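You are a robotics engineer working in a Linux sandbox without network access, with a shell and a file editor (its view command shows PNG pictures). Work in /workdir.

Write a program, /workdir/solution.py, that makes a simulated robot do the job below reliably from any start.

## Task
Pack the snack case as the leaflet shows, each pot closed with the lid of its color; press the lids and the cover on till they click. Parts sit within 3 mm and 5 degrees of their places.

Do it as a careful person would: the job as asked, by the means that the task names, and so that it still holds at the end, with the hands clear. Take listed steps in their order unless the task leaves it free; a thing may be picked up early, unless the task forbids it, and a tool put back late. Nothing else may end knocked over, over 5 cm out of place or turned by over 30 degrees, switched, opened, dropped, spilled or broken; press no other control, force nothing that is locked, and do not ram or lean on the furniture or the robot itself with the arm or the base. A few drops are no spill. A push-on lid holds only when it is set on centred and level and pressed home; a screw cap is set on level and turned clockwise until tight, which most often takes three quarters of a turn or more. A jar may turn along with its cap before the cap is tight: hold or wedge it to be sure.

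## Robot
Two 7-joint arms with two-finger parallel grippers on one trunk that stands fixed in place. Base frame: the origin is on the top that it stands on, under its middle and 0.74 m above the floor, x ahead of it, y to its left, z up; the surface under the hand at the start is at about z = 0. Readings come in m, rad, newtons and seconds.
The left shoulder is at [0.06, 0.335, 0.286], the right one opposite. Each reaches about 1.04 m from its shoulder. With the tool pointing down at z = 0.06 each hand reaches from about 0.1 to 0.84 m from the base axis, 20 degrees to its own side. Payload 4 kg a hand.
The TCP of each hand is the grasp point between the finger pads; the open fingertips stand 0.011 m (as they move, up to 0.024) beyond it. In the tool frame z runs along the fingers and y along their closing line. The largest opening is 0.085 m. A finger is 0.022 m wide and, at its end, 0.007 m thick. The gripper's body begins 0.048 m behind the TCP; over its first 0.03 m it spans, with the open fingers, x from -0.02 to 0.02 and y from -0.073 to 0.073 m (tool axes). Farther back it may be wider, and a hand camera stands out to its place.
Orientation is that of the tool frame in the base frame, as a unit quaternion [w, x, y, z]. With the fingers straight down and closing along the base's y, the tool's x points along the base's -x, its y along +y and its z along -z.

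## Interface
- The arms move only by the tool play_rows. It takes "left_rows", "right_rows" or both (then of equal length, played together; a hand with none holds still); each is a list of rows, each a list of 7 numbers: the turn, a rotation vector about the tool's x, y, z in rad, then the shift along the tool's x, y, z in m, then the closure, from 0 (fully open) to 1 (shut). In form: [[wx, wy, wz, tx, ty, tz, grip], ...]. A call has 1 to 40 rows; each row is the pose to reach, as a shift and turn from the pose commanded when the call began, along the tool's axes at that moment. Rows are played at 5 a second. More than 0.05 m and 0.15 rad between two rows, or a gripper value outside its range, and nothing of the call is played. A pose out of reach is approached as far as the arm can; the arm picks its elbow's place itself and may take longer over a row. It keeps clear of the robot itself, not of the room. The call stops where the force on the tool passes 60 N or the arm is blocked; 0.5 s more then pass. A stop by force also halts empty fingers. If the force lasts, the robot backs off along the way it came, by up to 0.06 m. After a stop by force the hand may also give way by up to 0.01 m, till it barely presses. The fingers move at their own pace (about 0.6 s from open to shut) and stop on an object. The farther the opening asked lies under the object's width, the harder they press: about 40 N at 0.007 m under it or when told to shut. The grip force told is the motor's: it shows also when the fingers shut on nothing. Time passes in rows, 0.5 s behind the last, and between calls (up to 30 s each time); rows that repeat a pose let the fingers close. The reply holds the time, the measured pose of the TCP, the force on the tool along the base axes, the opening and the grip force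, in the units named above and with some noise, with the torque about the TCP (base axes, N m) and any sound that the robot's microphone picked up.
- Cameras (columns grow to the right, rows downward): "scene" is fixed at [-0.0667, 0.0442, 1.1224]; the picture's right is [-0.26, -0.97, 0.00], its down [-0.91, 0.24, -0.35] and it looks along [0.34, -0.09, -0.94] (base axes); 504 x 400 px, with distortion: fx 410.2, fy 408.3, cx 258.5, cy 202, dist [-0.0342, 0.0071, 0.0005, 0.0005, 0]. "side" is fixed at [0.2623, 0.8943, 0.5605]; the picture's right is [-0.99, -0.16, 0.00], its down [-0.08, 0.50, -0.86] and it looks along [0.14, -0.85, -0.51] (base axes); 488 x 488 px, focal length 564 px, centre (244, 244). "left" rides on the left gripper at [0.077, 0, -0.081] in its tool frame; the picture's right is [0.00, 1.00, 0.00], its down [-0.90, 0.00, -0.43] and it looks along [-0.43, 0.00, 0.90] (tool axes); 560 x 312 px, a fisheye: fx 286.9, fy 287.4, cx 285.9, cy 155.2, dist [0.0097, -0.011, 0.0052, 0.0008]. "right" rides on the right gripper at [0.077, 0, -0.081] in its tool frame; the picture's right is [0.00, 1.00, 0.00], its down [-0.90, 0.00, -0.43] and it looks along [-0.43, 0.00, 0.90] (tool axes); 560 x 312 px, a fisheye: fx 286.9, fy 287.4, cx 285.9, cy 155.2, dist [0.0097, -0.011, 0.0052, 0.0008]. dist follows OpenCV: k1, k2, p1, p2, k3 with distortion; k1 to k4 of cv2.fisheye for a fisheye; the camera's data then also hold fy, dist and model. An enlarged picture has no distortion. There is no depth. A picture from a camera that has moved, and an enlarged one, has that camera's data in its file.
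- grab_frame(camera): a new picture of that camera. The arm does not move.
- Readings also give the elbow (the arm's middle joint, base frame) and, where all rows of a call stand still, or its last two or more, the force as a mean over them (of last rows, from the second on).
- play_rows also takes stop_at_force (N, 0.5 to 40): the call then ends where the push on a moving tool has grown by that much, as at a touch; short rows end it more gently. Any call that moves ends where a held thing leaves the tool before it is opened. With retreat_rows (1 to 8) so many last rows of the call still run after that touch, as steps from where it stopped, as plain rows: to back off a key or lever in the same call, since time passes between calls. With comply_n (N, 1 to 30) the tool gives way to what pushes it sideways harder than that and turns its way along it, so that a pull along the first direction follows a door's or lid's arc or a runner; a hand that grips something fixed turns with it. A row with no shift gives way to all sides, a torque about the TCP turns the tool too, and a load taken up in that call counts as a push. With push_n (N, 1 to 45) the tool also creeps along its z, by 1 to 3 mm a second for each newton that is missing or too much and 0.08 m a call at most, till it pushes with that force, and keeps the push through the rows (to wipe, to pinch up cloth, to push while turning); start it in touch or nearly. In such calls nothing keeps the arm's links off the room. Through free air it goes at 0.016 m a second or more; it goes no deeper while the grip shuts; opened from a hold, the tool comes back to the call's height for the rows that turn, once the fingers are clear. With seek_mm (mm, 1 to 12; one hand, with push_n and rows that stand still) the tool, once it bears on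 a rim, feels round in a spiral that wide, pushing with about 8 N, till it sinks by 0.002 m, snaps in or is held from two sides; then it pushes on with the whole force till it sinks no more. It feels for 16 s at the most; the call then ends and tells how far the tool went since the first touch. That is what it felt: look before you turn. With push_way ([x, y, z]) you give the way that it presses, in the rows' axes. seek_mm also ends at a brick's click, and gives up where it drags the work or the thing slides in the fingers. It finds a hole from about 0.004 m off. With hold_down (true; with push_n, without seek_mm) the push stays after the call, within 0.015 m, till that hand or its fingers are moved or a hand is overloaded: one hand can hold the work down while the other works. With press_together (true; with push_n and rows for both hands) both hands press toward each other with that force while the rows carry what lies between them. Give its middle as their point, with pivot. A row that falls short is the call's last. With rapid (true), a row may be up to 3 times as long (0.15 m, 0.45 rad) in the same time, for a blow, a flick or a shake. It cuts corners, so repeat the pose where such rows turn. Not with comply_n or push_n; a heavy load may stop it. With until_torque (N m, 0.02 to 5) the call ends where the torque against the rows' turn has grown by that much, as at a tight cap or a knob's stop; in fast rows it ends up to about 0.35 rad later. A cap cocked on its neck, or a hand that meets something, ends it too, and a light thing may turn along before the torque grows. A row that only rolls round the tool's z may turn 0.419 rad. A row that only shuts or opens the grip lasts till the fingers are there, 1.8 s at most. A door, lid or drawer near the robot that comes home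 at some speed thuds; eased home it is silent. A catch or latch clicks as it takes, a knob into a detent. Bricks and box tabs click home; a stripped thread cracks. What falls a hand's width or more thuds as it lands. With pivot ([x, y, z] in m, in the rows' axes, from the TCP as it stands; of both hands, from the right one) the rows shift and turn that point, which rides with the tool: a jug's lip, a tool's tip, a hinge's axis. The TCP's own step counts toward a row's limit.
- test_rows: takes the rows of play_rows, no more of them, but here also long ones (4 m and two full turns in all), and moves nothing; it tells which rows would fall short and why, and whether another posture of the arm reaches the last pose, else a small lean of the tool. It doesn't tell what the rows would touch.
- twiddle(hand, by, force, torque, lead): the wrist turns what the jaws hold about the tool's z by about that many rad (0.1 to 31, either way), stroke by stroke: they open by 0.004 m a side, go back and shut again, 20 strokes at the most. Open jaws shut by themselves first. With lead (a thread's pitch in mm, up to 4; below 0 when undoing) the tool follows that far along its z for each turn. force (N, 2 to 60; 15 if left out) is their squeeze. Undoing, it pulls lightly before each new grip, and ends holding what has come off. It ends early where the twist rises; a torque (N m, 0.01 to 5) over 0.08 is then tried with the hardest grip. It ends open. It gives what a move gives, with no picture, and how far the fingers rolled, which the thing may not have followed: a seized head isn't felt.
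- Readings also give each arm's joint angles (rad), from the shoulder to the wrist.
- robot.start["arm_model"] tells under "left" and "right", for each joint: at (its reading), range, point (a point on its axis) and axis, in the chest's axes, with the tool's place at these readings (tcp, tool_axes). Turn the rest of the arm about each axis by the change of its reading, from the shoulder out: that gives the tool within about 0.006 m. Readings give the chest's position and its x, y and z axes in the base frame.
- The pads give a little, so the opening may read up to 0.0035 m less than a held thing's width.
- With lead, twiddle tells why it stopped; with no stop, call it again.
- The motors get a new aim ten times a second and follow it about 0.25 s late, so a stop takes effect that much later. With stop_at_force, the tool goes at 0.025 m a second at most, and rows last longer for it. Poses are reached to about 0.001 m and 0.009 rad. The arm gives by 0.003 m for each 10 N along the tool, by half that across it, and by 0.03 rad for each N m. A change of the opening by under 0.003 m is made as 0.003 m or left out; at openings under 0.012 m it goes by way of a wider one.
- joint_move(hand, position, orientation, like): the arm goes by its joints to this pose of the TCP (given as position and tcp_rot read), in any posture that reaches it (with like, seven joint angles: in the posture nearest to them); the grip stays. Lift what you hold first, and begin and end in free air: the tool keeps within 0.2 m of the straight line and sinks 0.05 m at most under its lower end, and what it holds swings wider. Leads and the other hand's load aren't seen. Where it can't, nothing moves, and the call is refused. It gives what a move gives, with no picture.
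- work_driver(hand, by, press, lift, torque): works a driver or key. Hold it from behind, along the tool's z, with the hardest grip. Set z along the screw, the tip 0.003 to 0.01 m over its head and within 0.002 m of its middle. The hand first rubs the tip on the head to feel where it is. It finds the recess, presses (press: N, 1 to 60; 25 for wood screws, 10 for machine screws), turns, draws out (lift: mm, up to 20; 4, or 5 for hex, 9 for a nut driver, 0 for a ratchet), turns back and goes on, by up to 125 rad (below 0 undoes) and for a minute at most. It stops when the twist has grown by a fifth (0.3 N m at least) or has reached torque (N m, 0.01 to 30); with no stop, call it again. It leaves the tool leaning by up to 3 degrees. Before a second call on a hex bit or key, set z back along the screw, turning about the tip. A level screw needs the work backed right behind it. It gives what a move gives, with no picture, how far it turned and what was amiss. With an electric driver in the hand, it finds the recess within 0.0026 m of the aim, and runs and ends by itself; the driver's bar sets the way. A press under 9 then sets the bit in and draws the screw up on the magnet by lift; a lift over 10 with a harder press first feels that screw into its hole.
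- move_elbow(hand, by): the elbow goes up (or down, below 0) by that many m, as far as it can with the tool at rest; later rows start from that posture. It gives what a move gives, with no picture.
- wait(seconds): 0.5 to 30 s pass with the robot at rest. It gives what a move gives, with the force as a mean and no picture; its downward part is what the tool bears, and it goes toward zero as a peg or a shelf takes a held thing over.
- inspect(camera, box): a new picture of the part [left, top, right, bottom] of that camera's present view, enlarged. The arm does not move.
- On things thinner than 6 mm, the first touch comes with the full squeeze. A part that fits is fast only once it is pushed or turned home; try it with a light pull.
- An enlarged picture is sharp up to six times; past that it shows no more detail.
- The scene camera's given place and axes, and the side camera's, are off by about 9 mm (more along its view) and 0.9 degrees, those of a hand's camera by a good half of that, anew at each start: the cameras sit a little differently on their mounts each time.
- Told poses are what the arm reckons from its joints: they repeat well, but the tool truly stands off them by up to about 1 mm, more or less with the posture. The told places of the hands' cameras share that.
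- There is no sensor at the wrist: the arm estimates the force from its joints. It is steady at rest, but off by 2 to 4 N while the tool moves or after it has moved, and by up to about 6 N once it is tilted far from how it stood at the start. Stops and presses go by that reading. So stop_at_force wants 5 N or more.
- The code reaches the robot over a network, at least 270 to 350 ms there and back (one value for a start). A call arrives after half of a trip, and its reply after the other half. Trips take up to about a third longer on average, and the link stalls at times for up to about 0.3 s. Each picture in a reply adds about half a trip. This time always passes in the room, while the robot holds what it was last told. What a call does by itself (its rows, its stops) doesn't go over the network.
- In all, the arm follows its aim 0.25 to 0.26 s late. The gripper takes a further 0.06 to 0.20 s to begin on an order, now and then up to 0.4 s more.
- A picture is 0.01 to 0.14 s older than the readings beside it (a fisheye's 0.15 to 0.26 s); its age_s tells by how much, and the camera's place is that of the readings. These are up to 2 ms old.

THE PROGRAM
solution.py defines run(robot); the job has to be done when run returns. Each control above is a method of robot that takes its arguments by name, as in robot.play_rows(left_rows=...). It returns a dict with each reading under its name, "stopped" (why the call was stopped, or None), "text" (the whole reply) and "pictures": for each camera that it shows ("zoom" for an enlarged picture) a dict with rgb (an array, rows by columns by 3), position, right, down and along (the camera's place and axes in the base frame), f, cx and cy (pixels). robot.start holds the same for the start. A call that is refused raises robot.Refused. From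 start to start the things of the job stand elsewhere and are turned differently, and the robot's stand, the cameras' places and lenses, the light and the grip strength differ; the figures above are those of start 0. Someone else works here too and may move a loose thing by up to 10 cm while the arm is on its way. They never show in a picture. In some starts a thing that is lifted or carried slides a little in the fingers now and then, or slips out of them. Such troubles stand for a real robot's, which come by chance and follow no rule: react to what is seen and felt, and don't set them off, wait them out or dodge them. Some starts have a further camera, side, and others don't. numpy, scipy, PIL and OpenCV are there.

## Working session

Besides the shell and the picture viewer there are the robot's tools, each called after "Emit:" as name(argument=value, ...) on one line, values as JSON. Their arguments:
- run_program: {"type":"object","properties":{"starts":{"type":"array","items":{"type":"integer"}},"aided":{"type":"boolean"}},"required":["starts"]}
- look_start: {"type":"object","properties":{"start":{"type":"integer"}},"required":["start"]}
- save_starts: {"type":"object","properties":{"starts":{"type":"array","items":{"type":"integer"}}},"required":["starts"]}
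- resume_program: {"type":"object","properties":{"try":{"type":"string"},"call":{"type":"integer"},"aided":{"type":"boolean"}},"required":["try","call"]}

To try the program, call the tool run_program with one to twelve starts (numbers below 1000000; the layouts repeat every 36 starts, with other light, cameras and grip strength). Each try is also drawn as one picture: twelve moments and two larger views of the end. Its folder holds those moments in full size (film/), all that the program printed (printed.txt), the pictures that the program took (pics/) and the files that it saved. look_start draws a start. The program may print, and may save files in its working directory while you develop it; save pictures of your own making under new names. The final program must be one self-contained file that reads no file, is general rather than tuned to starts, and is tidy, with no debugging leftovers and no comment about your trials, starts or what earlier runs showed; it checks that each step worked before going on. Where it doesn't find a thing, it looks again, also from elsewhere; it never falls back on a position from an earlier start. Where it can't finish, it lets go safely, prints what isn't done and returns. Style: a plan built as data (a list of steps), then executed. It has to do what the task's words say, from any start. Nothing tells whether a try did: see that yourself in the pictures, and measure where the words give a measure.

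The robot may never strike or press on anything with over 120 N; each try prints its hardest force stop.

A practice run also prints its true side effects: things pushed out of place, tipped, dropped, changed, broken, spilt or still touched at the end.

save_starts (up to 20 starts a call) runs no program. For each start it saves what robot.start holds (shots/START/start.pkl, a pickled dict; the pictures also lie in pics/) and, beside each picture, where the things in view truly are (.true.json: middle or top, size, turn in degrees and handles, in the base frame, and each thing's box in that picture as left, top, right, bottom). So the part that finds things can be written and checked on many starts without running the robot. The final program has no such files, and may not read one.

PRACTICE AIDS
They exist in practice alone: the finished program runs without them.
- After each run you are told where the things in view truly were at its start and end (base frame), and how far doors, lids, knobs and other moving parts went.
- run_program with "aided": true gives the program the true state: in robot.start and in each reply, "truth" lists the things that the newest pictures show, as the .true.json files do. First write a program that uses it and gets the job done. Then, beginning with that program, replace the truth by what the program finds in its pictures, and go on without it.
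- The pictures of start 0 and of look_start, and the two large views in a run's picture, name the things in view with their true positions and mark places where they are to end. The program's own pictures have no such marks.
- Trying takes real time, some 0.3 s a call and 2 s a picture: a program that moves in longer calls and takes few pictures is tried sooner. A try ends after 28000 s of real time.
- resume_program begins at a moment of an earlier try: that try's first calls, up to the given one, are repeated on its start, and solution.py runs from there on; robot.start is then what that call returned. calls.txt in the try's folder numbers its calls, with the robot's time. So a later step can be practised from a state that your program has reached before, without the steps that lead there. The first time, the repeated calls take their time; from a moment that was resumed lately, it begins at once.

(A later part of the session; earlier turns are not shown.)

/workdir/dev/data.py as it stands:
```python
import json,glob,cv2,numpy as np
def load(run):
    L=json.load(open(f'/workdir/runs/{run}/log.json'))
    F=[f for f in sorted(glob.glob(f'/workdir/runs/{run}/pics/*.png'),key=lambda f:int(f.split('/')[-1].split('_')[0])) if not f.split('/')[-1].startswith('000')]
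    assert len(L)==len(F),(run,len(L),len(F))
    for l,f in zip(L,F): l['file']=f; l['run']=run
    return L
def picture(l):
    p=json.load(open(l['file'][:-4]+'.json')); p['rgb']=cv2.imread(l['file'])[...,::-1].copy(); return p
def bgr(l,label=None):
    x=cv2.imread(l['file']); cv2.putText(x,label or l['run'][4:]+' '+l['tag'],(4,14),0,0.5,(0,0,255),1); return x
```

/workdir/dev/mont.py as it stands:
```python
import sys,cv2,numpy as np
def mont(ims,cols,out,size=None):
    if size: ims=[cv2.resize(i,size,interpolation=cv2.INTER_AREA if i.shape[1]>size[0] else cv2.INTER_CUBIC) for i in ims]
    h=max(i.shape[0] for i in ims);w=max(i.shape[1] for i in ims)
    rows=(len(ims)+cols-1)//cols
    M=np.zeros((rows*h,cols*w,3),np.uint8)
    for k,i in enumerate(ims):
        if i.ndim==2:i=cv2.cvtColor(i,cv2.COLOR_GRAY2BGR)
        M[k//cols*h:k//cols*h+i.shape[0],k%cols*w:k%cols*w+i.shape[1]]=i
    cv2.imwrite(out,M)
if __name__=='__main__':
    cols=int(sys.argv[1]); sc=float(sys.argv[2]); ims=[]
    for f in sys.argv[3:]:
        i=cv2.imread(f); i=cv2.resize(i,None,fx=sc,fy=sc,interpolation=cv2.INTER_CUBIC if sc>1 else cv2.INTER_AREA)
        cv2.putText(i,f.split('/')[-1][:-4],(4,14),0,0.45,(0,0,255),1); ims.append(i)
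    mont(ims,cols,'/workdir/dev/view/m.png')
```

Emit:
run_program(starts=[1,3,4,6,7,9,12,13], aided=true)

```text
start 1: the program ran to its end; ended at 558 s after 332 calls; force stops 1, the hardest at 69 N; side effects: none; picture: runs/016_start1/film.png
truly, at the start (base frame, m): snack case middle [0.361, -0.099, 0.028], turned -92.0 degrees; long divider middle [0.298, -0.404, 0.03], turned -90.0 degrees; short divider middle [0.258, -0.404, 0.03], turned -90.0 degrees; short divider middle [0.218, -0.403, 0.03], turned -90.0 degrees; red dip pot middle [0.36, 0.223, 0.023], turned -89.0 degrees; yellow dip pot middle [0.361, 0.138, 0.023], turned -89.0 degrees; blue dip pot middle [0.321, 0.299, 0.023], turned -6.0 degrees; raisin box middle [0.448, 0.194, 0.016], turned -113.0 degrees; mini cracker pack middle [0.449, 0.28, 0.02], turned 148.0 degrees; oat bite pack middle [0.171, 0.111, 0.01], turned 52.0 degrees; red dip pot lid middle [0.218, 0.032, 0.006], turned 153.0 degrees; yellow dip pot lid middle [0.269, 0.155, 0.011], turned 109.0 degrees; blue dip pot lid middle [0.225, -0.157, 0.006], turned -70.0 degrees; snack case cover middle [0.407, -0.404, 0.02], turned -90.0 degrees; white tray middle [0.343, -0.404, 0.012], turned -90.0 degrees; white tray middle [0.36, 0.223, 0.006], turned -89.0 degrees
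truly, at the end (base frame, m): snack case middle [0.361, -0.099, 0.028], turned -92.0 degrees; long divider middle [0.362, -0.099, 0.027], turned 88.0 degrees; short divider middle [0.363, -0.059, 0.027], turned -2.0 degrees; short divider middle [0.362, -0.138, 0.051], turned -1.0 degrees; red dip pot middle [0.404, -0.02, 0.024], turned -107.0 degrees; yellow dip pot middle [0.323, -0.097, 0.024], turned -61.0 degrees; blue dip pot middle [0.398, -0.181, 0.024], turned -92.0 degrees; raisin box middle [0.324, -0.017, 0.017], turned -92.0 degrees; mini cracker pack middle [0.402, -0.101, 0.021], turned -92.0 degrees; oat bite pack middle [0.318, -0.177, 0.016], turned -92.0 degrees; red dip pot lid middle [0.404, -0.02, 0.041], turned -17.0 degrees; yellow dip pot lid middle [0.323, -0.097, 0.041], turned -107.0 degrees; blue dip pot lid middle [0.398, -0.181, 0.041], turned -104.0 degrees; snack case cover middle [0.352, -0.097, 0.083], turned -91.0 degrees; white tray middle [0.343, -0.404, 0.012], turned -90.0 degrees
real 690.5055637359619

start 3: the program ran to its end; ended at 572 s after 342 calls; force stops 0; side effects: none; picture: runs/016_start3/film.png
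truly, at the start (base frame, m): snack case middle [0.355, -0.04, 0.028], turned -90.0 degrees; long divider middle [0.303, -0.329, 0.03], turned -87.0 degrees; short divider middle [0.263, -0.332, 0.03], turned -87.0 degrees; short divider middle [0.223, -0.334, 0.03], turned -87.0 degrees; red dip pot middle [0.365, 0.25, 0.023], turned -88.0 degrees; yellow dip pot middle [0.102, 0.14, 0.018], turned 2.0 degrees; blue dip pot middle [0.362, 0.335, 0.023], turned -88.0 degrees; raisin box middle [0.48, 0.206, 0.016], turned 101.0 degrees; mini cracker pack middle [0.23, -0.004, 0.015], turned 96.0 degrees; oat bite pack middle [0.483, 0.438, 0.01], turned 158.0 degrees; red dip pot lid middle [0.336, 0.438, 0.006], turned 22.0 degrees; yellow dip pot lid middle [0.254, 0.356, 0.011], turned -136.0 degrees; blue dip pot lid middle [0.334, 0.174, 0.011], turned 127.0 degrees; snack case cover middle [0.411, -0.323, 0.02], turned -87.0 degrees; leaflet middle [0.641, -0.079, 0.133], turned -91.0 degrees; white tray middle [0.365, 0.25, 0.006], turned -88.0 degrees
truly, at the end (base frame, m): snack case middle [0.355, -0.039, 0.028], turned -90.0 degrees; long divider middle [0.355, -0.039, 0.027], turned -90.0 degrees; short divider middle [0.355, 0.001, 0.027], turned -180.0 degrees; short divider middle [0.355, -0.079, 0.027], turned -180.0 degrees; red dip pot middle [0.393, 0.04, 0.024], turned 74.0 degrees; yellow dip pot middle [0.315, -0.039, 0.024], turned 135.0 degrees; blue dip pot middle [0.396, -0.119, 0.024], turned 149.0 degrees; raisin box middle [0.314, 0.041, 0.017], turned -90.0 degrees; mini cracker pack middle [0.394, -0.038, 0.021], turned -90.0 degrees; oat bite pack middle [0.315, -0.117, 0.016], turned -90.0 degrees; red dip pot lid middle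 [0.393, 0.04, 0.041], turned -35.0 degrees; yellow dip pot lid middle [0.315, -0.039, 0.041], turned -135.0 degrees; blue dip pot lid middle [0.396, -0.119, 0.041], turned -39.0 degrees; snack case cover middle [0.355, -0.039, 0.063], turned -90.0 degrees; white tray middle [0.348, -0.327, 0.012], turned -87.0 degrees
real 685.5038599967957

start 4: the program ran to its end; ended at 507 s after 321 calls; force stops 0; side effects: none; picture: runs/016_start4/film.png
truly, at the start (base frame, m): snack case middle [0.377, -0.141, 0.028], turned -88.0 degrees; long divider middle [0.313, -0.427, 0.03], turned -92.0 degrees; short divider middle [0.273, -0.425, 0.03], turned -92.0 degrees; short divider middle [0.233, -0.424, 0.03], turned -92.0 degrees; red dip pot middle [0.345, 0.155, 0.023], turned -90.0 degrees; yellow dip pot middle [0.237, -0.065, 0.018], turned 43.0 degrees; blue dip pot middle [0.308, 0.063, 0.023], turned 80.0 degrees; raisin box middle [0.433, 0.07, 0.016], turned -85.0 degrees; mini cracker pack middle [0.513, 0.125, 0.015], turned 12.0 degrees; oat bite pack middle [0.285, 0.365, 0.01], turned -24.0 degrees; red dip pot lid middle [0.556, 0.227, 0.006], turned 86.0 degrees; yellow dip pot lid middle [0.237, 0.216, 0.011], turned -77.0 degrees; blue dip pot lid middle [0.13, 0.072, 0.006], turned -162.0 degrees; snack case cover middle [0.422, -0.43, 0.02], turned -92.0 degrees; leaflet middle [0.643, -0.178, 0.133], turned -88.0 degrees; white tray middle [0.345, 0.155, 0.006], turned -90.0 degrees
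truly, at the end (base frame, m): snack case middle [0.377, -0.141, 0.028], turned -88.0 degrees; long divider middle [0.377, -0.141, 0.027], turned -88.0 degrees; short divider middle [0.376, -0.102, 0.027], turned 2.0 degrees; short divider middle [0.378, -0.181, 0.027], turned 2.0 degrees; red dip pot middle [0.415, -0.061, 0.024], turned -148.0 degrees; yellow dip pot middle [0.337, -0.143, 0.024], turned 32.0 degrees; blue dip pot middle [0.42, -0.22, 0.024], turned 123.0 degrees; raisin box middle [0.334, -0.062, 0.017], turned -88.0 degrees; mini cracker pack middle [0.416, -0.14, 0.021], turned -88.0 degrees; oat bite pack middle [0.339, -0.222, 0.016], turned -88.0 degrees; red dip pot lid middle [0.415, -0.061, 0.041], turned 91.0 degrees; yellow dip pot lid middle [0.337, -0.143, 0.041], turned 62.0 degrees; blue dip pot lid middle [0.42, -0.22, 0.041], turned -118.0 degrees; snack case cover middle [0.377, -0.141, 0.063], turned -88.0 degrees; white tray middle [0.358, -0.428, 0.012], turned -92.0 degrees
real 618.6175489425659

start 6: the program ran to its end; ended at 589 s after 331 calls; force stops 0; side effects: none; picture: runs/016_start6/film.png
truly, at the start (base frame, m): snack case middle [0.348, -0.017, 0.028], turned -91.0 degrees; long divider middle [0.306, -0.305, 0.03], turned -88.0 degrees; short divider middle [0.266, -0.306, 0.03], turned -88.0 degrees; short divider middle [0.226, -0.307, 0.03], turned -88.0 degrees; red dip pot middle [0.346, 0.303, 0.023], turned -90.0 degrees; yellow dip pot middle [0.145, 0.231, 0.018], turned 178.0 degrees; blue dip pot middle [0.345, 0.388, 0.023], turned -90.0 degrees; raisin box middle [0.573, 0.292, 0.011], turned 112.0 degrees; mini cracker pack middle [0.068, 0.223, 0.015],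 turned 70.0 degrees; oat bite pack middle [0.46, 0.517, 0.01], turned -137.0 degrees; red dip pot lid middle [0.141, 0.427, 0.006], turned 2.0 degrees; yellow dip pot lid middle [0.445, 0.379, 0.011], turned -33.0 degrees; blue dip pot lid middle [0.147, -0.095, 0.006], turned -53.0 degrees; snack case cover middle [0.415, -0.302, 0.02], turned -88.0 degrees; white tray middle [0.346, 0.303, 0.006], turned -90.0 degrees; leaflet middle [0.635, 0.01, 0.133], turned -90.0 degrees
truly, at the end (base frame, m): snack case middle [0.348, -0.017, 0.028], turned -91.0 degrees; long divider middle [0.348, -0.017, 0.027], turned -91.0 degrees; short divider middle [0.349, 0.023, 0.027], turned 179.0 degrees; short divider middle [0.347, -0.057, 0.027], turned -1.0 degrees; red dip pot middle [0.389, 0.063, 0.024], turned 15.0 degrees; yellow dip pot middle [0.309, -0.017, 0.024], turned -4.0 degrees; blue dip pot middle [0.385, -0.098, 0.024], turned 120.0 degrees; raisin box middle [0.309, 0.065, 0.017], turned -91.0 degrees; mini cracker pack middle [0.388, -0.018, 0.021], turned -91.0 degrees; oat bite pack middle [0.307, -0.096, 0.016], turned -91.0 degrees; red dip pot lid middle [0.389, 0.063, 0.041], turned 0.0 degrees; yellow dip pot lid middle [0.309, -0.017, 0.041], turned -95.0 degrees; blue dip pot lid middle [0.385, -0.098, 0.041], turned 90.0 degrees; snack case cover middle [0.348, -0.017, 0.063], turned -91.0 degrees
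real 714.3588697910309

start 7: the program ran to its end; ended at 577 s after 326 calls; force stops 0; side effects: none; picture: runs/016_start7/film.png
truly, at the start (base frame, m): snack case middle [0.362, -0.08, 0.028], turned -89.0 degrees; long divider middle [0.297, -0.387, 0.03], turned -86.0 degrees; short divider middle [0.257, -0.39, 0.03], turned -86.0 degrees; short divider middle [0.217, -0.393, 0.03], turned -86.0 degrees; red dip pot middle [0.345, 0.205, 0.023], turned -90.0 degrees; yellow dip pot middle [0.433, 0.138, 0.023], turned -114.0 degrees; blue dip pot middle [0.368, 0.297, 0.023], turned -117.0 degrees; raisin box middle [0.489, 0.005, 0.011], turned -108.0 degrees; mini cracker pack middle [0.588, 0.165, 0.015], turned 94.0 degrees; oat bite pack middle [0.526, 0.395, 0.01], turned -162.0 degrees; red dip pot lid middle [0.049, 0.141, 0.006], turned -160.0 degrees; yellow dip pot lid middle [0.179, -0.066, 0.006], turned -74.0 degrees; blue dip pot lid middle [0.263, 0.197, 0.011], turned 131.0 degrees; snack case cover middle [0.405, -0.379, 0.02], turned -86.0 degrees; leaflet middle [0.637, -0.114, 0.133], turned -89.0 degrees; white tray middle [0.345, 0.205, 0.006], turned -90.0 degrees
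truly, at the end (base frame, m): snack case middle [0.363, -0.08, 0.028], turned -89.0 degrees; long divider middle [0.363, -0.08, 0.027], turned -89.0 degrees; short divider middle [0.363, -0.04, 0.027], turned 1.0 degrees; short divider middle [0.364, -0.12, 0.027], turned -179.0 degrees; red dip pot middle [0.402, 0.001, 0.024], turned -179.0 degrees; yellow dip pot middle [0.321, -0.079, 0.024], turned 75.0 degrees; blue dip pot middle [0.406, -0.16, 0.024], turned 30.0 degrees; raisin box middle [0.322, -0.001, 0.017], turned -89.0 degrees; mini cracker pack middle [0.403, -0.079, 0.021], turned -89.0 degrees; oat bite pack middle [0.324, -0.16, 0.016], turned -89.0 degrees; red dip pot lid middle [0.402, 0.001, 0.041], turned 148.0 degrees; yellow dip pot lid middle [0.321, -0.079, 0.041], turned 57.0 degrees; blue dip pot lid middle [0.406, -0.16, 0.041], turned 119.0 degrees; snack case cover middle [0.363, -0.08, 0.063], turned -89.0 degrees; white tray middle [0.341, -0.384, 0.012], turned -86.0 degrees
real 694.0787274837494

start 9: the program ran to its end; ended at 484 s after 295 calls; force stops 0; side effects: none; picture: runs/016_start9/film.png
truly, at the start (base frame, m): snack case middle [0.343, 0.011, 0.028], turned -90.0 degrees; long divider middle [0.308, -0.29, 0.03], turned -87.0 degrees; short divider middle [0.268, -0.292, 0.03], turned -87.0 degrees; short divider middle [0.228, -0.294, 0.03], turned -87.0 degrees; red dip pot middle [0.345, 0.305, 0.023], turned -90.0 degrees; yellow dip pot middle [0.376, 0.398, 0.023], turned -170.0 degrees; blue dip pot middle [0.502, 0.504, 0.018], turned -146.0 degrees; raisin box middle [0.181, 0.083, 0.011], turned -19.0 degrees; mini cracker pack middle [0.132, 0.179, 0.015], turned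 82.0 degrees; oat bite pack middle [0.374, 0.502, 0.01], turned -53.0 degrees; red dip pot lid middle [0.541, 0.393, 0.006], turned 77.0 degrees; yellow dip pot lid middle [0.26, 0.305, 0.011], turned 90.0 degrees; blue dip pot lid middle [0.169, 0.293, 0.006], turned 53.0 degrees; snack case cover middle [0.417, -0.284, 0.02], turned -87.0 degrees; leaflet middle [0.64, 0.012, 0.133], turned -90.0 degrees; white tray middle [0.345, 0.305, 0.006], turned -90.0 degrees
truly, at the end (base frame, m): snack case middle [0.343, 0.011, 0.028], turned -90.0 degrees; long divider middle [0.343, 0.011, 0.027], turned -90.0 degrees; short divider middle [0.343, 0.051, 0.027], turned -180.0 degrees; short divider middle [0.344, -0.029, 0.027], turned 0.0 degrees; red dip pot middle [0.384, 0.092, 0.024], turned -150.0 degrees; yellow dip pot middle [0.316, 0.003, 0.024], turned 74.0 degrees; blue dip pot middle [0.384, -0.069, 0.024], turned 135.0 degrees; raisin box middle [0.304, 0.092, 0.017], turned -90.0 degrees; mini cracker pack middle [0.383, 0.011, 0.021], turned -90.0 degrees; oat bite pack middle [0.304, -0.069, 0.016], turned -90.0 degrees; red dip pot lid middle [0.384, 0.092, 0.041], turned 161.0 degrees; yellow dip pot lid middle [0.26, 0.305, 0.011], turned 90.0 degrees; blue dip pot lid middle [0.384, -0.069, 0.041], turned 90.0 degrees; snack case cover middle [0.343, 0.011, 0.063], turned -90.0 degrees
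real 587.1615827083588

start 12: the program ran to its end; ended at 558 s after 326 calls; force stops 0; side effects: none; picture: runs/016_start12/film.png
truly, at the start (base frame, m): snack case middle [0.373, -0.086, 0.028], turned -93.0 degrees; long divider middle [0.298, -0.387, 0.03], turned -88.0 degrees; short divider middle [0.258, -0.389, 0.03], turned -88.0 degrees; short divider middle [0.219, -0.39, 0.03], turned -88.0 degrees; red dip pot middle [0.349, 0.199, 0.023], turned -89.0 degrees; yellow dip pot middle [0.221, -0.12, 0.018], turned -36.0 degrees; blue dip pot middle [0.351, 0.403, 0.018], turned -92.0 degrees; raisin box middle [0.284, 0.1, 0.016], turned 72.0 degrees; mini cracker pack middle [0.386, 0.114, 0.02], turned 17.0 degrees; oat bite pack middle [0.376, 0.284, 0.015], turned -5.0 degrees; red dip pot lid middle [0.436, 0.198, 0.011], turned 0.0 degrees; yellow dip pot lid middle [0.455, 0.278, 0.011], turned -90.0 degrees; blue dip pot lid middle [0.138, -0.018, 0.006], turned 68.0 degrees; snack case cover middle [0.407, -0.384, 0.02], turned -88.0 degrees; white tray middle [0.349, 0.199, 0.006], turned -89.0 degrees; leaflet middle [0.635, -0.104, 0.133], turned -92.0 degrees
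truly, at the end (base frame, m): snack case middle [0.373, -0.086, 0.028], turned -93.0 degrees; long divider middle [0.373, -0.086, 0.027], turned -93.0 degrees; short divider middle [0.376, -0.046, 0.027], turned -3.0 degrees; short divider middle [0.371, -0.126, 0.027], turned -3.0 degrees; red dip pot middle [0.419, -0.009, 0.024], turned -108.0 degrees; yellow dip pot middle [0.333, -0.084, 0.024], turned 132.0 degrees; blue dip pot middle [0.41, -0.17, 0.024], turned 102.0 degrees; raisin box middle [0.337, -0.004, 0.017], turned -93.0 degrees; mini cracker pack middle [0.413, -0.088, 0.021], turned -93.0 degrees; oat bite pack middle [0.329, -0.164, 0.016], turned -93.0 degrees; red dip pot lid middle [0.419, -0.009, 0.041], turned -33.0 degrees; yellow dip pot lid middle [0.333, -0.084, 0.041], turned -138.0 degrees; blue dip pot lid middle [0.41, -0.17, 0.041], turned 162.0 degrees; snack case cover middle [0.373, -0.086, 0.063], turned -93.0 degrees; white tray middle [0.343, -0.386, 0.012], turned -88.0 degrees
real 674.709203004837

start 13: the program ran to its end; ended at 559 s after 331 calls; force stops 0; side effects: none; picture: runs/016_start13/film.png
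truly, at the start (base frame, m): snack case middle [0.355, -0.09, 0.028], turned -90.0 degrees; long divider middle [0.309, -0.407, 0.03], turned -93.0 degrees; short divider middle [0.269, -0.404, 0.03], turned -93.0 degrees; short divider middle [0.229, -0.402, 0.03], turned -93.0 degrees; red dip pot middle [0.345, 0.205, 0.023], turned -90.0 degrees; yellow dip pot middle [0.141, 0.156, 0.018], turned -171.0 degrees; blue dip pot middle [0.561, 0.209, 0.018], turned -168.0 degrees; raisin box middle [0.274, 0.221, 0.016], turned 141.0 degrees; mini cracker pack middle [0.495, 0.014, 0.015], turned -120.0 degrees; oat bite pack middle [0.486, 0.378, 0.01], turned 72.0 degrees; red dip pot lid middle [0.297, 0.419, 0.006], turned 122.0 degrees; yellow dip pot lid middle [0.423, 0.261, 0.011], turned -170.0 degrees; blue dip pot lid middle [0.135, -0.05, 0.006], turned 51.0 degrees; snack case cover middle [0.418, -0.413, 0.02], turned -93.0 degrees; leaflet middle [0.641, -0.11, 0.133], turned -91.0 degrees; white tray middle [0.345, 0.205, 0.006], turned -90.0 degrees
truly, at the end (base frame, m): snack case middle [0.356, -0.09, 0.028], turned -90.0 degrees; long divider middle [0.356, -0.09, 0.027], turned -90.0 degrees; short divider middle [0.356, -0.05, 0.027], turned 0.0 degrees; short divider middle [0.356, -0.13, 0.027], turned 180.0 degrees; red dip pot middle [0.396, -0.01, 0.024], turned 75.0 degrees; yellow dip pot middle [0.316, -0.09, 0.024], turned 135.0 degrees; blue dip pot middle [0.397, -0.173, 0.024], turned 29.0 degrees; raisin box middle [0.316, -0.01, 0.017], turned -90.0 degrees; mini cracker pack middle [0.396, -0.09, 0.021], turned -90.0 degrees; oat bite pack middle [0.316, -0.171, 0.016], turned -90.0 degrees; red dip pot lid middle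 [0.396, -0.01, 0.041], turned -76.0 degrees; yellow dip pot lid middle [0.316, -0.09, 0.041], turned 15.0 degrees; blue dip pot lid middle [0.397, -0.173, 0.042], turned 154.0 degrees; snack case cover middle [0.356, -0.09, 0.063], turned -90.0 degrees; white tray middle [0.354, -0.409, 0.012], turned -93.0 degrees
real 694.6486451625824
```

```bash
cd /workdir && for f in runs/016_*/out.txt; do echo "== $f"; awk '/^[a-z]/{name=$0} /!!/{print name": "$0}' $f | cut -c1-250; done
```

```text
== runs/016_start1/out.txt
long divider:     !! held TRUE-exp [-0.8 -0.2 -1.3] yaw -0.4 tilt 4 [0.063, 0.122]
second short divider:     !! done TRUE-exp [ 1.4 -1.  24. ] yaw 0.0 tilt 19 [0.005, 0.097]
cover:     !! held TRUE-exp [-0.3 -0.6  0.1] yaw 0.3 tilt 9 [0.056, 0.127]
cover:     !! done TRUE-exp [-9.  2. 20.] yaw 1.0 tilt 15 [0.045, 0.121]
== runs/016_start12/out.txt
== runs/016_start13/out.txt
blue pot:     !! at down TRUE-exp [ 50. -28.   0.] yaw 4.0 tilt 0 [0.0, 0.036]
blue pot:   !! MOVED late
blue lid:     !! done TRUE-exp [ 8.  -4.   3.5] yaw -56.0 tilt 15 [0.031, 0.057]
== runs/016_start3/out.txt
long divider:     !! held TRUE-exp [-0.  -0.7 -4.1] yaw -0.5 tilt 0 [0.068, 0.111]
blue pot:     !! lifted TRUE-exp [  1.7  -1.2 -66.5] yaw -5.2 tilt 0 [0.005, 0.041]
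blue pot:   !! LOST at lift
blue pot:   !! LANDED {'name': 'blue dip pot', 'centre': [0.363, 0.333, 0.023], 'size': [0.042, 0.042, 0.036], 'yaw': -93.0, 'tilt': 0, 'foot_top_z': [0.005, 0.041]} [0.36  0.331 0.159]
cracker pack:     !! held TRUE-exp [ 0.9 -1.3 -4.5] yaw 0.3 tilt 0 [0.067, 0.097]
== runs/016_start4/out.txt
== runs/016_start6/out.txt
yellow pot:     !! held TRUE-exp [ 0.3 -0.1  2.3] yaw -1.7 tilt 0 [0.072, 0.109]
== runs/016_start7/out.txt
first short divider:     !! held TRUE-exp [ 0.  -0.7 -3.7] yaw 0.5 tilt 3 [0.065, 0.116]
== runs/016_start9/out.txt
yellow pot:     !! done TRUE-exp [12. -9.  0.] yaw -16.0 tilt 0 [0.006, 0.042]
yellow lid: !! SETBACK no grasp
red lid:     !! lifted TRUE-exp [-0.7 -0.2 -2.7] yaw -3.0 tilt 0 [0.07, 0.081]
cracker pack:     !! held TRUE-exp [ 0.5 -0.1 -4.3] yaw 0.5 tilt 1 [0.067, 0.097]
```

```bash
cd /workdir && sed -n '/^second short/,/^blue pot/p' runs/016_start1/out.txt | cut -c1-260; sed -n '/^yellow pot/,/^red pot/p' runs/016_start9/out.txt | cut -c1-260; sed -n '/^blue lid/,/^yellow lid/p' runs/016_start13/out.txt | cut -c1-260;  sed -n '/^blue pot/,/LANDED/p' runs/016_start3/out.txt | cut -c1-260
```

```text
second short divider
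  grasp left [1.57 0.17] 1.21 tcp in thing [-24.1   0.   39.9]
  153 hover err [ 0.9 -0.1  0.9] [-6.  0.  1.] F[1.4, 0.6, 0.2] w0.0189 g0.0 
     at hover TRUE-exp [0. 0. 0.] yaw 0.0 tilt 0 [0.009, 0.051]
  157 down err [0.2 0.6 0.2] [-3.  0.  1.] F[1.3, 0.5, 2.2] w0.0189 g0.1 
     at down TRUE-exp [0. 0. 0.] yaw 0.0 tilt 0 [0.009, 0.051]
  159 closed err [0.  0.6 0.5] [-1.  4.  1.] F[1.0, 0.5, 1.8] w0.0027 g31.7 
  161 lifted  F[1.5, 1.6, 0.6] w0.0027 g31.4 
     lifted TRUE-exp [-0.1 -0.8 -0.2] yaw -0.1 tilt 0 [0.072, 0.114]
  166 over err [0.6 0.  0.1] [ 3. -0. -1.] F[1.4, 1.1, -0.4] w0.0027 g32.0 
     held TRUE-exp [ 0.3 -0.3  0.4] yaw 0.1 tilt 0 [0.072, 0.114]
     support TRUE-exp [0. 0. 0.] yaw 0.0 tilt 0 [0.0, 0.056]
  169 touch err [ 0.9 -0.9 49.1] [ 3. -0. -3.] F[1.3, 0.7, -1.0] w0.0027 g31.9 stopped in row 5 (left hand): the force on the tool changed by as much as was asked; the c
  170 opened err [ 1.  -0.9 49.2] [ 3. -0. -3.] F[1.5, 0.9, -0.8] w0.0189 g0.1 
    !! done TRUE-exp [ 1.4 -1.  24. ] yaw 0.0 tilt 19 [0.005, 0.097]
     case TRUE-exp [0. 0. 0.] yaw 0.0 tilt 0 [0.0, 0.056]
blue pot
yellow pot
  grasp left [-1.92 -0.  ] 0.41 tcp in thing [-0.  -0.  34.4]
  205 hover err [-0.1 -0.2  0.6] [-1.  2.  1.] F[-0.8, -0.7, -1.7] w0.0499 g0.2 
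     at hover TRUE-exp [0. 0. 0.] yaw 0.0 tilt 0 [0.005, 0.041]
  210 down err [ 0.1  0.  -0.4] [0. 3. 1.] F[0.8, -0.2, -0.5] w0.0499 g0.0 
     at down TRUE-exp [0. 0. 0.] yaw 0.0 tilt 0 [0.005, 0.041]
  211 closed err [0.  0.  0.2] [2. 4. 1.] F[0.7, -0.2, 0.3] w0.0393 g20.6 
  213 lifted  F[0.6, -0.9, -2.2] w0.0395 g17.9 
     lifted TRUE-exp [ 0.4  0.5 -0. ] yaw -0.0 tilt 0 [0.072, 0.108]
  219 over err [-0.3  0.4 -1.3] [-3. -3. -0.] F[0.5, -0.5, 0.0] w0.0393 g17.8 
     held TRUE-exp [ 0.3 -0.2  0.5] yaw -1.9 tilt 1 [0.071, 0.108]
     support TRUE-exp [0. 0. 0.] yaw 0.0 tilt 0 [0.0, 0.056]
  224 touch err [-0.4  1.  -0.2] [-2. -1. -0.] F[-0.3, -1.0, -0.8] w0.0385 g15.5 
  225 opened err [-0.3  1.   0. ] [-2. -1. -0.] F[0.0, -1.1, 0.1] w0.0463 g0.1 
    !! done TRUE-exp [12. -9.  0.] yaw -16.0 tilt 0 [0.006, 0.042]
     case TRUE-exp [0. 0. 0.] yaw 0.0 tilt 0 [0.0, 0.056]
red pot
blue lid
  grasp left [ 0.37 -0.  ] 0.51 tcp in thing [-0.   0.  22.8]
  307 hover err [ 1.4 -0.2 -0.3] [2. 0. 2.] F[-0.3, 1.4, 0.6] w0.0572 g0.1 
     at hover TRUE-exp [0. 0. 0.] yaw 0.0 tilt 0 [0.0, 0.011]
  312 down err [0.7 0.6 0.2] [4. 1. 2.] F[0.9, 0.0, 1.5] w0.0572 g0.1 
     at down TRUE-exp [0. 0. 0.] yaw 0.0 tilt 0 [0.0, 0.011]
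  314 closed err [1.2 0.2 0.1] [2. 0. 2.] F[0.6, -0.1, 1.3] w0.0493 g30.7 
  316 lifted  F[0.8, 0.0, -0.3] w0.0493 g30.5 
     lifted TRUE-exp [-0.5  0.3 -0.5] yaw -0.0 tilt 0 [0.072, 0.083]
  322 over err [ 0.4  0.9 -0.2] [-2.  1. -0.] F[-0.1, 1.3, 1.2] w0.0493 g31.0 
     held TRUE-exp [0.9 0.1 0.8] yaw 0.1 tilt 0 [0.072, 0.083]
     support TRUE-exp [0. 0. 0.] yaw 0.0 tilt 0 [0.006, 0.042]
  326 touch err [ 0.1 -0.4  4.1] [-2.  1. -0.] F[1.3, 0.8, 2.2] w0.0493 g30.6 stopped in row 8 (left hand): the force on the tool changed by as much as was asked; the c
  327 opened err [ 0.2 -0.4  4.3] [-2.  1. -0.] F[1.3, 1.0, 1.9] w0.0533 g0.1 
  333 on top err [ 0.4 -0.2  5.2] [-3. -1.  0.] F[0.3, 1.7, 9.3] w0.0 g33.6 
  334 push 15 err [ 0.5 -0.5  5. ] [-3. -1.  0.] F[-1.0, 3.7, 15.2] w0.0 g33.7 
  336 push 25 err [ 1.1 -1.2  4.9] [-2.  1.  0.] F[-3.3, 6.2, 26.1] w0.0 g34.5 
  338 push 35 err [ 1.7 -2.   5. ] [-5. -2.  0.] F[-3.8, 7.6, 34.7] w0.0 g33.9 
  340 push 45 err [ 2.3 -2.8  4.7] [-8. -3.  0.] F[-4.8, 9.0, 44.6] w0.0 g34.2 
  341 eased err [ 0.1  0.7 15.2] [ 3. -3.  0.] F[0.3, 1.0, 0.5] w0.0 g35.3 
    !! done TRUE-exp [ 8.  -4.   3.5] yaw -56.0 tilt 15 [0.031, 0.057]
     case TRUE-exp [0. 0. 0.] yaw 0.0 tilt 0 [0.0, 0.056]
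yellow lid
blue pot
  grasp right [-1.8   0.17] 0.95 tcp in thing [ 3.7 -1.  35.9]
  185 hover err [-1.6  0.9 -0.8] [ 0.  4. -0.] F[0.0, 2.2, -0.2] w0.05 g0.0 
     at hover TRUE-exp [0. 0. 0.] yaw 0.0 tilt 0 [0.005, 0.041]
  190 down err [ 0.8 -0.7 -0.1] [-1. -5. -1.] F[0.3, -0.6, 0.3] w0.05 g0.1 
     at down TRUE-exp [0. 0. 0.] yaw 0.0 tilt 0 [0.005, 0.041]
  191 closed err [ 0.3 -0.2  0.8] [ 0. -6. -1.] F[-0.6, -0.9, 2.1] w0.0399 g17.0 
  193 lifted  F[-0.7, 1.2, 0.5] w0.0336 g0.1 stopped in row 4 (right hand): the held thing left the tool; the commanded pose is now the
    !! lifted TRUE-exp [  1.7  -1.2 -66.5] yaw -5.2 tilt 0 [0.005, 0.041]
  !! LOST at lift
  !! LANDED {'name': 'blue dip pot', 'centre': [0.363, 0.333, 0.023], 'size': [0.042, 0.042, 0.036], 'yaw': -93.0, 'tilt': 0, 'foot_top_z': [0.005, 0.041]} [0.36  0.331 0.159]
blue pot
  grasp right [-1.88  0.17] 0.95 tcp in thing [ 3.7 -1.  35.9]
  199 hover err [ 0.6 -0.4 -0. ] [-2.  3. -4.] F[1.5, 0.8, -0.6] w0.0496 g0.1 
     at hover TRUE-exp [0. 0. 0.] yaw 0.0 tilt 0 [0.005, 0.041]
  204 down err [ 0.6 -0.  -0.8] [-0.  4. -2.] F[0.0, -0.4, 0.0] w0.0496 g0.1 
     at down TRUE-exp [0. 0. 0.] yaw 0.0 tilt 0 [0.005, 0.041]
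  206 closed err [0.2 0.1 0.3] [-0.  4. -2.] F[0.4, 0.5, 1.4] w0.0399 g17.0 
  207 lifted  F[-0.5, -0.4, -1.5] w0.0399 g16.5 
     lifted TRUE-exp [0.  0.1 0.2] yaw -1.0 tilt 0 [0.072, 0.108]
  213 over err [ 0.1 -0.2 -0.3] [-5. -3.  5.] F[0.1, 0.4, -1.6] w0.0399 g16.4 
     held TRUE-exp [-0.1 -0.7  0.6] yaw -0.4 tilt 1 [0.071, 0.108]
     support TRUE-exp [0. 0. 0.] yaw 0.0 tilt 0 [0.0, 0.056]
  218 touch err [ 0.5  0.3 -0.1] [ 3. -2. -3.] F[-0.7, -1.0, 0.1] w0.0399 g17.0 
  220 opened err [ 0.4  0.3 -0.2] [ 3. -2. -3.] F[-1.1, -1.1, -0.2] w0.0464 g0.0 
     done TRUE-exp [1. 0. 0.] yaw 59.0 tilt 0 [0.006, 0.042]
     case TRUE-exp [0. 0. 0.] yaw 0.0 tilt 0 [0.0, 0.056]
yellow pot
  grasp right [ 0.3 -0. ] 0.31 tcp in thing [-0.  -0.  34.4]
  232 hover err [-0.2 -1.1  0.6] [-5.  5.  6.] F[0.0, -1.9, -0.5] w0.0504 g0.1 
     at hover TRUE-exp [0. 0. 0.] yaw 0.0 tilt 0 [0.0, 0.036]
  237 down err [-0.6 -0.9  0.1] [3. 5. 4.] F[-0.8, -0.1, 0.6] w0.0504 g0.1 
     at down TRUE-exp [0. 0. 0.] yaw 0.0 tilt 0 [0.0, 0.036]
  239 closed err [-1.1 -0.5  0.8] [ 4. -1. -2.] F[-0.9, 0.0, 2.5] w0.0397 g13.7 
  240 lifted  F[0.9, -0.1, -1.6] w0.0397 g14.5 
     lifted TRUE-exp [-0.3 -0.8 -0.3] yaw 0.9 tilt 0 [0.072, 0.108]
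  250 over err [ 0.3  0.1 -0.3] [-1. -2. -2.] F[-0.3, 0.4, -1.4] w0.0397 g13.1 
     held TRUE-exp [ 0.6 -0.6  0.1] yaw 0.0 tilt 0 [0.071, 0.107]
     support TRUE-exp [0. 0. 0.] yaw 0.0 tilt 0 [0.0, 0.056]
  255 touch err [0.  0.  0.6] [-1. -2. -2.] F[-0.1, 1.3, 0.8] w0.0397 g13.2 stopped in row 14 (right hand): the force on the tool changed by as much as was asked; the
  256 opened err [0.  0.  0.6] [-0. -0. -2.] F[0.0, 1.4, 0.7] w0.0464 g0.1 
     done TRUE-exp [0. 0. 0.] yaw 45.0 tilt 0 [0.006, 0.042]
     case TRUE-exp [0. 0. 0.] yaw 0.0 tilt 0 [0.0, 0.056]
red pot
  grasp right [-0.49 -0.  ] 0.65 tcp in thing [-0.  -0.  34.4]
  268 hover err [-0.9  0.4 -0.2] [-3.  3.  6.] F[-0.4, -0.4, -0.4] w0.0504 g0.0 
     at hover TRUE-exp [0. 0. 0.] yaw 0.0 tilt 0 [0.005, 0.041]
  272 down err [-0.8  0.  -0.2] [0. 2. 4.] F[-1.0, -0.5, -0.5] w0.0504 g0.2 
     at down TRUE-exp [0. 0. 0.] yaw 0.0 tilt 0 [0.005, 0.041]
  274 closed err [-1.7  0.1  0. ] [0. 2. 4.] F[0.1, 0.2, 0.5] w0.0397 g16.4 
  276 lifted  F[0.2, 0.3, -1.9] w0.0397 g16.5 
     lifted TRUE-exp [-0.3 -0.8  1.1] yaw 0.0 tilt 0 [0.072, 0.108]
  284 over err [0.  0.3 0. ] [ 3. -3.  1.] F[-0.7, 1.8, -2.3] w0.0397 g16.3 
     held TRUE-exp [ 1.5 -0.  -0. ] yaw 0.2 tilt 0 [0.072, 0.108]
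     support TRUE-exp [0. 0. 0.] yaw 0.0 tilt 0 [0.0, 0.056]
  correcting [ 1.5 -0.  -0. ]
  290 touch err [-0.6 -0.6 -0.2] [ 2. -1.  1.] F[1.6, -1.0, -0.4] w0.0397 g16.2 
  291 opened err [-0.6 -0.6 -0.2] [-7. -1.  1.] F[0.1, 0.0, 0.7] w0.0464 g0.1 
     done TRUE-exp [-2.  0.  0.] yaw -15.0 tilt 0 [0.006, 0.042]
     case TRUE-exp [0. 0. 0.] yaw 0.0 tilt 0 [0.0, 0.056]
blue lid
  grasp right [ 2.22 -0.  ] 0.27 tcp in thing [-0.   0.  22.8]
  297 hover err [-0.1  0.  -0.8] [-3.  4. -1.] F[0.6, -0.8, -1.1] w0.0571 g0.1 
     at hover TRUE-exp [0. 0. 0.] yaw 0.0 tilt 0 [0.005, 0.016]
  302 down err [ 0.5 -0.1  0.1] [-3.  4. -1.] F[0.3, 0.5, -0.3] w0.0571 g0.1 
     at down TRUE-exp [0. 0. 0.] yaw 0.0 tilt 0 [0.005, 0.016]
  304 closed err [0.2 0.6 0.4] [ 5.  2. -2.] F[-0.3, -0.5, -0.9] w0.0491 g27.1 
  305 lifted  F[0.2, 1.1, -0.4] w0.0491 g27.3 
     lifted TRUE-exp [-0.1 -0.1 -1.1] yaw 0.0 tilt 0 [0.072, 0.083]
  313 over err [ 0.7 -0.1 -0.3] [-1.  3.  2.] F[-0.7, 2.4, -0.7] w0.0487 g26.4 
     held TRUE-exp [ 0.3 -0.6  0.2] yaw 5.8 tilt 0 [0.071, 0.083]
     support TRUE-exp [0. 0. 0.] yaw 0.0 tilt 0 [0.006, 0.042]
  317 touch err [0.3 0.3 2.1] [-2.  1. -0.] F[0.8, 0.7, 0.9] w0.0487 g25.7 stopped in row 8 (right hand): the force on the tool changed by as much as was asked; the 
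  318 opened err [0.3 0.3 2. ] [-2.  1. -0.] F[0.9, 0.8, 0.2] w0.0527 g0.1 
  323 on top err [0.3 0.  0.1] [-3. -1. -1.] F[0.7, -0.8, 3.1] w0.0 g24.6 
  325 push 15 err [ 0.9  0.4 -0.3] [ 5. -4.  2.] F[-2.7, -0.2, 14.3] w0.0 g25.2 
  327 push 25 err [ 0.8  0.4 -1.4] [ 7. -9.  2.] F[-2.1, -0.4, 23.4] w0.0 g24.8 heard: snap
  328 eased err [ 0.8 -0.4 28.3] [ 7. -5. -1.] F[0.1, -0.8, -1.1] w0.0 g27.7 
     done TRUE-exp [0.  0.  0.5] yaw -8.0 tilt 0 [0.035, 0.046]
     case TRUE-exp [0. 0. 0.] yaw 0.0 tilt 0 [0.0, 0.056]
yellow lid
  grasp right [-0.8   0.52] 6.11 tcp in thing [ 0.   6.  25.4]
  335 hover err [-1.4 -0.1 -1.7] [-8. -3.  3.] F[0.0, 2.0, -1.0] w0.0575 g0.0 
     at hover TRUE-exp [0. 0. 0.] yaw 0.0 tilt 0 [0.005, 0.016]
  339 down err [0.1 1.  0.2] [ 2.  5. -3.] F[1.5, 0.7, 0.6] w0.0575 g0.1 
     at down TRUE-exp [0. 0. 0.] yaw 0.0 tilt 0 [0.005, 0.016]
  341 closed err [0.2 1.1 0.7] [ 2.  5. -3.] F[1.6, 0.8, 1.0] w0.0491 g25.4 
  343 lifted  F[1.1, 1.1, -2.1] w0.0491 g25.5 
     lifted TRUE-exp [0.4 1.4 0. ] yaw -0.9 tilt 0 [0.072, 0.083]
  348 over err [ 0.3 -0.3 -2.1] [ 3.  5. -3.] F[0.2, 2.2, -0.5] w0.0491 g25.9 
     held TRUE-exp [-0.   0.4 -0.7] yaw -1.1 tilt 0 [0.069, 0.08]
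     support TRUE-exp [0. 0. 0.] yaw 0.0 tilt 0 [0.006, 0.042]
  351 touch err [-0.3  0.7  2.7] [ 4. -3.  5.] F[-0.8, 0.3, 3.1] w0.0491 g26.1 stopped in row 7 (right hand): the force on the tool changed by as much as was asked; the 
  353 opened err [0.1 0.5 2.7] [ 2. -2.  6.] F[0.2, 1.6, 0.1] w0.0527 g0.0 
  359 on top err [ 0.  -0.5  0.2] [-0.  4.  0.] F[-1.2, -0.4, 3.2] w0.0 g25.0 
  361 push 15 err [ 0.4 -0.5 -1. ] [ 1.  2. -2.] F[-2.8, -3.5, 15.3] w0.0 g24.9 heard: snap
  362 eased err [ 0.  -0.6 33.7] [ 2.  4. -2.] F[1.2, 1.0, -3.0] w0.0 g26.0 
     done TRUE-exp [0.  0.  0.5] yaw -90.0 tilt 0 [0.035, 0.046]
     case TRUE-exp [0. 0. 0.] yaw 0.0 tilt 0 [0.0, 0.056]
red lid
  grasp left [1.69 0.17] 1.63 tcp in thing [ 0.9  3.5 24.3]
  380 hover err [-0.6 -0.3 -0.1] [-3. -5. -7.] F[-1.6, 0.6, 0.3] w0.0567 g0.0 
     at hover TRUE-exp [0. 0. 0.] yaw 0.0 tilt 0 [0.0, 0.011]
  384 down err [-0.9 -0.2 -0.5] [-3.  4. -5.] F[-1.7, -0.3, 0.7] w0.0567 g0.1 
     at down TRUE-exp [0. 0. 0.] yaw 0.0 tilt 0 [0.0, 0.011]
  387 closed err [-0.9  0.  -0.1] [-2.  6. -5.] F[-1.6, -0.2, 0.7] w0.0487 g21.4 
  388 lifted  F[0.0, -0.1, -1.4] w0.0487 g21.3 
     lifted TRUE-exp [-1.7  0.2 -0.9] yaw -1.0 tilt 0 [0.072, 0.083]
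  393 over err [ 0.7 -0.  -2.1] [-3.  0.  4.] F[-1.9, 0.8, -0.6] w0.0487 g20.8 
     held TRUE-exp [-0.3  1.9 -0.5] yaw -0.5 tilt 0 [0.069, 0.081]
     support TRUE-exp [0. 0. 0.] yaw 0.0 tilt 0 [0.006, 0.042]
  correcting [-0.3  1.9 -0.5]
  398 touch err [0.6 0.2 6. ] [ 6. -1. -3.] F[-1.2, -0.7, 0.2] w0.0487 g20.9 stopped in row 8 (left hand): the force on the tool changed by as much as was asked; the c
  399 opened err [0.8 0.3 6.1] [ 6. -1. -1.] F[-0.9, -0.7, 0.2] w0.0536 g0.0 
  404 on top err [0.1 0.1 0.9] [2. 1. 2.] F[-0.2, 1.1, 2.5] w0.0 g25.1 
  406 push 15 err [ 0.9 -0.6  0.7] [-0. -4. -0.] F[-1.5, 2.5, 14.9] w0.0 g24.4 
  408 push 25 err [ 0.9 -0.8 -0.6] [-0. -4. -0.] F[-3.1, 4.1, 25.7] w0.0 g25.3 heard: snap
  410 eased err [ 0.8  0.4 28. ] [ 1. -2.  2.] F[-1.1, -0.1, -1.1] w0.0 g25.6 
     done TRUE-exp [ 0.  -1.   0.5] yaw 70.0 tilt 0 [0.035, 0.046]
     case TRUE-exp [0. 0. 0.] yaw 0.0 tilt 0 [0.0, 0.056]
oat bite pack
  grasp left [-0.38 -0.  ] 1.66 tcp in thing [ 0.  -0.  36.7]
  422 hover err [-0.3 -0.6  0.2] [ 5.  5. -3.] F[-2.1, -0.4, 0.8] w0.0384 g0.1 
     at hover TRUE-exp [0. 0. 0.] yaw 0.0 tilt 0 [0.0, 0.02]
  427 down err [-1.   0.8 -0.3] [-6.  1. -3.] F[-0.5, 0.0, 1.2] w0.0384 g0.1 
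     at down TRUE-exp [0. 0. 0.] yaw 0.0 tilt 0 [0.0, 0.02]
  428 closed err [-0.8  0.6  0.4] [-6. -1. -3.] F[-0.9, 0.4, 3.0] w0.0279 g16.4 
  430 lifted  F[-1.0, -0.1, -0.1] w0.0279 g16.6 
     lifted TRUE-exp [-0.5  0.6  0.3] yaw 0.0 tilt 0 [0.072, 0.092]
  441 over err [0.  0.1 0.1] [-6. -3. -6.] F[-1.8, -0.2, 0.1] w0.0279 g16.1 
     held TRUE-exp [-0.2  1.3  0.3] yaw 0.2 tilt 0 [0.071, 0.092]
     support TRUE-exp [0. 0. 0.] yaw 0.0 tilt 0 [0.0, 0.056]
  445 touch err [-0.3 -0.2  0.5] [-4. -1. -6.] F[-1.8, 0.2, 2.9] w0.0279 g16.6 
  447 opened err [-0.3  0.3  0.5] [-4. -1. -6.] F[-1.3, -0.5, 0.3] w0.034 g0.0 
     done TRUE-exp [0. 2. 0.] yaw 0.0 tilt 0 [0.006, 0.026]
     case TRUE-exp [0. 0. 0.] yaw 0.0 tilt 0 [0.0, 0.056]
cracker pack
  grasp right [1.68 0.17] 4.7 tcp in thing [ 3.8  0.  39.9]
  461 hover err [-1.2  0.5 -0.5] [-1. -1.  0.] F[-1.0, -0.2, 0.2] w0.0504 g0.0 
     at hover TRUE-exp [0. 0. 0.] yaw 0.0 tilt 0 [0.0, 0.03]
  466 down err [-1.   0.1 -0. ] [-1. -1.  0.] F[0.1, -0.3, 1.4] w0.0504 g0.1 
     at down TRUE-exp [0. 0. 0.] yaw 0.0 tilt 0 [0.0, 0.03]
  468 closed err [-0.9  0.2  0.2] [-1. -1.  0.] F[-1.1, -0.3, 0.2] w0.0397 g9.0 
  470 lifted  F[-1.4, 0.4, -3.0] w0.0397 g9.0 
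     lifted TRUE-exp [-0.6 -0.  -0.4] yaw -0.0 tilt 0 [0.072, 0.102]
  477 over err [-0.1 -0.  -0.3] [ 1. -1. -4.] F[-1.2, 1.4, -1.6] w0.0397 g9.2 
    !! held TRUE-exp [ 0.9 -1.3 -4.5] yaw 0.3 tilt 0 [0.067, 0.097]
     support TRUE-exp [0. 0. 0.] yaw 0.0 tilt 0 [0.0, 0.056]
  correcting [ 0.9 -1.3 -4.5]
  483 touch err [0.2 0.5 0.8] [ 1. -2.  4.] F[0.8, 1.2, 0.9] w0.0397 g9.6 stopped in row 13 (right hand): the force on the tool changed by as much as was asked; the
  484 opened err [0.1 0.4 0.7] [ 1. -2.  4.] F[0.5, 1.1, 0.4] w0.0464 g0.0 
     done TRUE-exp [-1.  1.  0.] yaw 0.0 tilt 0 [0.006, 0.036]
     case TRUE-exp [0. 0. 0.] yaw 0.0 tilt 0 [0.0, 0.056]
raisin box
  grasp left [ 1.76 -0.  ] 1.86 tcp in thing [-0.   0.  36.1]
  500 hover err [-0.8 -0.8 -0.8] [-3.  3.  1.] F[-1.5, 1.2, -0.7] w0.0441 g0.1 
     at hover TRUE-exp [0. 0. 0.] yaw 0.0 tilt 0 [0.005, 0.027]
  504 down err [-1.  -0.2 -0.3] [-0.  3.  1.] F[-1.5, 0.5, 0.6] w0.0441 g0.1 
     at down TRUE-exp [0. 0. 0.] yaw 0.0 tilt 0 [0.005, 0.027]
  506 closed err [-0.6 -0.2  0.1] [1. 2. 1.] F[-2.1, 0.4, 3.4] w0.0353 g19.9 
  508 lifted  F[-0.8, -0.6, -0.8] w0.0353 g20.3 
     lifted TRUE-exp [-0.7  0.1 -0.8] yaw -0.0 tilt 0 [0.071, 0.094]
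  515 over err [-0.1 -0.2 -0.6] [ 3.  6. -6.] F[0.0, 0.8, -1.4] w0.0353 g20.6 
     held TRUE-exp [-0.   2.1 -0.3] yaw 0.4 tilt 1 [0.071, 0.094]
     support TRUE-exp [0. 0. 0.] yaw 0.0 tilt 0 [0.0, 0.056]
  correcting [-0.   2.1 -0.3]
  521 touch err [-0.1  0.1  0.2] [-4. -1.  3.] F[-0.6, 0.0, -0.2] w0.0353 g20.5 
  522 opened err [-0.1  0.1  0.1] [-4. -1.  3.] F[-0.6, 0.0, -0.1] w0.0403 g0.1 
     done TRUE-exp [-1.  0.  0.] yaw 0.0 tilt 0 [0.006, 0.028]
     case TRUE-exp [0. 0. 0.] yaw 0.0 tilt 0 [0.0, 0.056]
cover
  grasp right [-1.52 -0.  ] 0.09 tcp in thing [-0.   0.  38.4]
  536 hover err [-0.2  0.4  0.3] [ 1.  4. -1.] F[-0.5, -1.7, -1.8] w0.0323 g0.1 
     at hover TRUE-exp [1. 0. 0.] yaw 0.0 tilt 0 [0.005, 0.035]
  541 down err [0.  0.7 0.6] [ 1.  4. -4.] F[0.6, 1.5, 1.0] w0.0319 g0.1 
     at down TRUE-exp [1. 0. 0.] yaw 0.0 tilt 0 [0.005, 0.035]
  542 closed err [0.3 0.5 1. ] [ 1.  4. -1.] F[0.9, 1.4, 1.1] w0.016 g29.1 
  544 lifted  F[-0.5, 0.5, -2.5] w0.016 g29.7 
     lifted TRUE-exp [-0.6 -0.  -0.2] yaw 0.2 tilt 0 [0.072, 0.102]
  548 over err [-1.2  0.3 -0.2] [ 0. -3. -0.] F[0.0, 0.4, -2.2] w0.016 g29.4 
     held TRUE-exp [ 0.2 -0.8  0.2] yaw -0.1 tilt 0 [0.07, 0.102]
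     support TRUE-exp [0. 0. 0.] yaw 0.0 tilt 0 [0.0, 0.056]
  552 touch err [-0.1  0.1  2.3] [ 1. -1. -0.] F[0.2, -0.5, 1.0] w0.016 g29.2 stopped in row 5 (right hand): the force on the tool changed by as much as was asked; the 
  553 opened err [-0.2 -1.   2.4] [ 1. -1. -0.] F[-0.1, 0.6, 1.2] w0.0323 g0.2 
  558 on top err [-0.1  0.4  0.4] [ 1. -1.  1.] F[-0.1, 1.1, -0.2] w0.0 g25.1 
  560 push 15 err [ 0.5  0.7 -0.1] [ 1. -1.  0.] F[-1.9, -0.3, 15.5] w0.0 g25.4 
  562 push 25 err [ 0.2  0.5 -1. ] [ 1. -1.  0.] F[-4.3, -3.3, 23.7] w0.0 g25.1 heard: snap
  564 eased err [-0.1 -0.3 28.6] [1. 4. 0.] F[-0.1, -0.6, -2.0] w0.0 g25.0 
     done TRUE-exp [0. 0. 0.] yaw 0.0 tilt 0 [0.048, 0.078]
     case TRUE-exp [0. 0. 0.] yaw 0.0 tilt 0 [0.0, 0.056]
```

```bash
cd /workdir && python3 - <<'E'
import sys; sys.path.insert(0,'dev')
from data import *
from mont import mont
ims=[]
for run in('016_start1','016_start7','016_start9'):
    L=load(run)
    for t in('hover long divider','held long divider','held first short divider','held cover'):
        ims+=[bgr(l) for l in L if l['tag']==t][:1]
mont([ims[i] for i in(0,4,8,1,5,9,2,6,10,3,7,11)],3,'dev/view/m.png')
E
```

```text
(no output)
```

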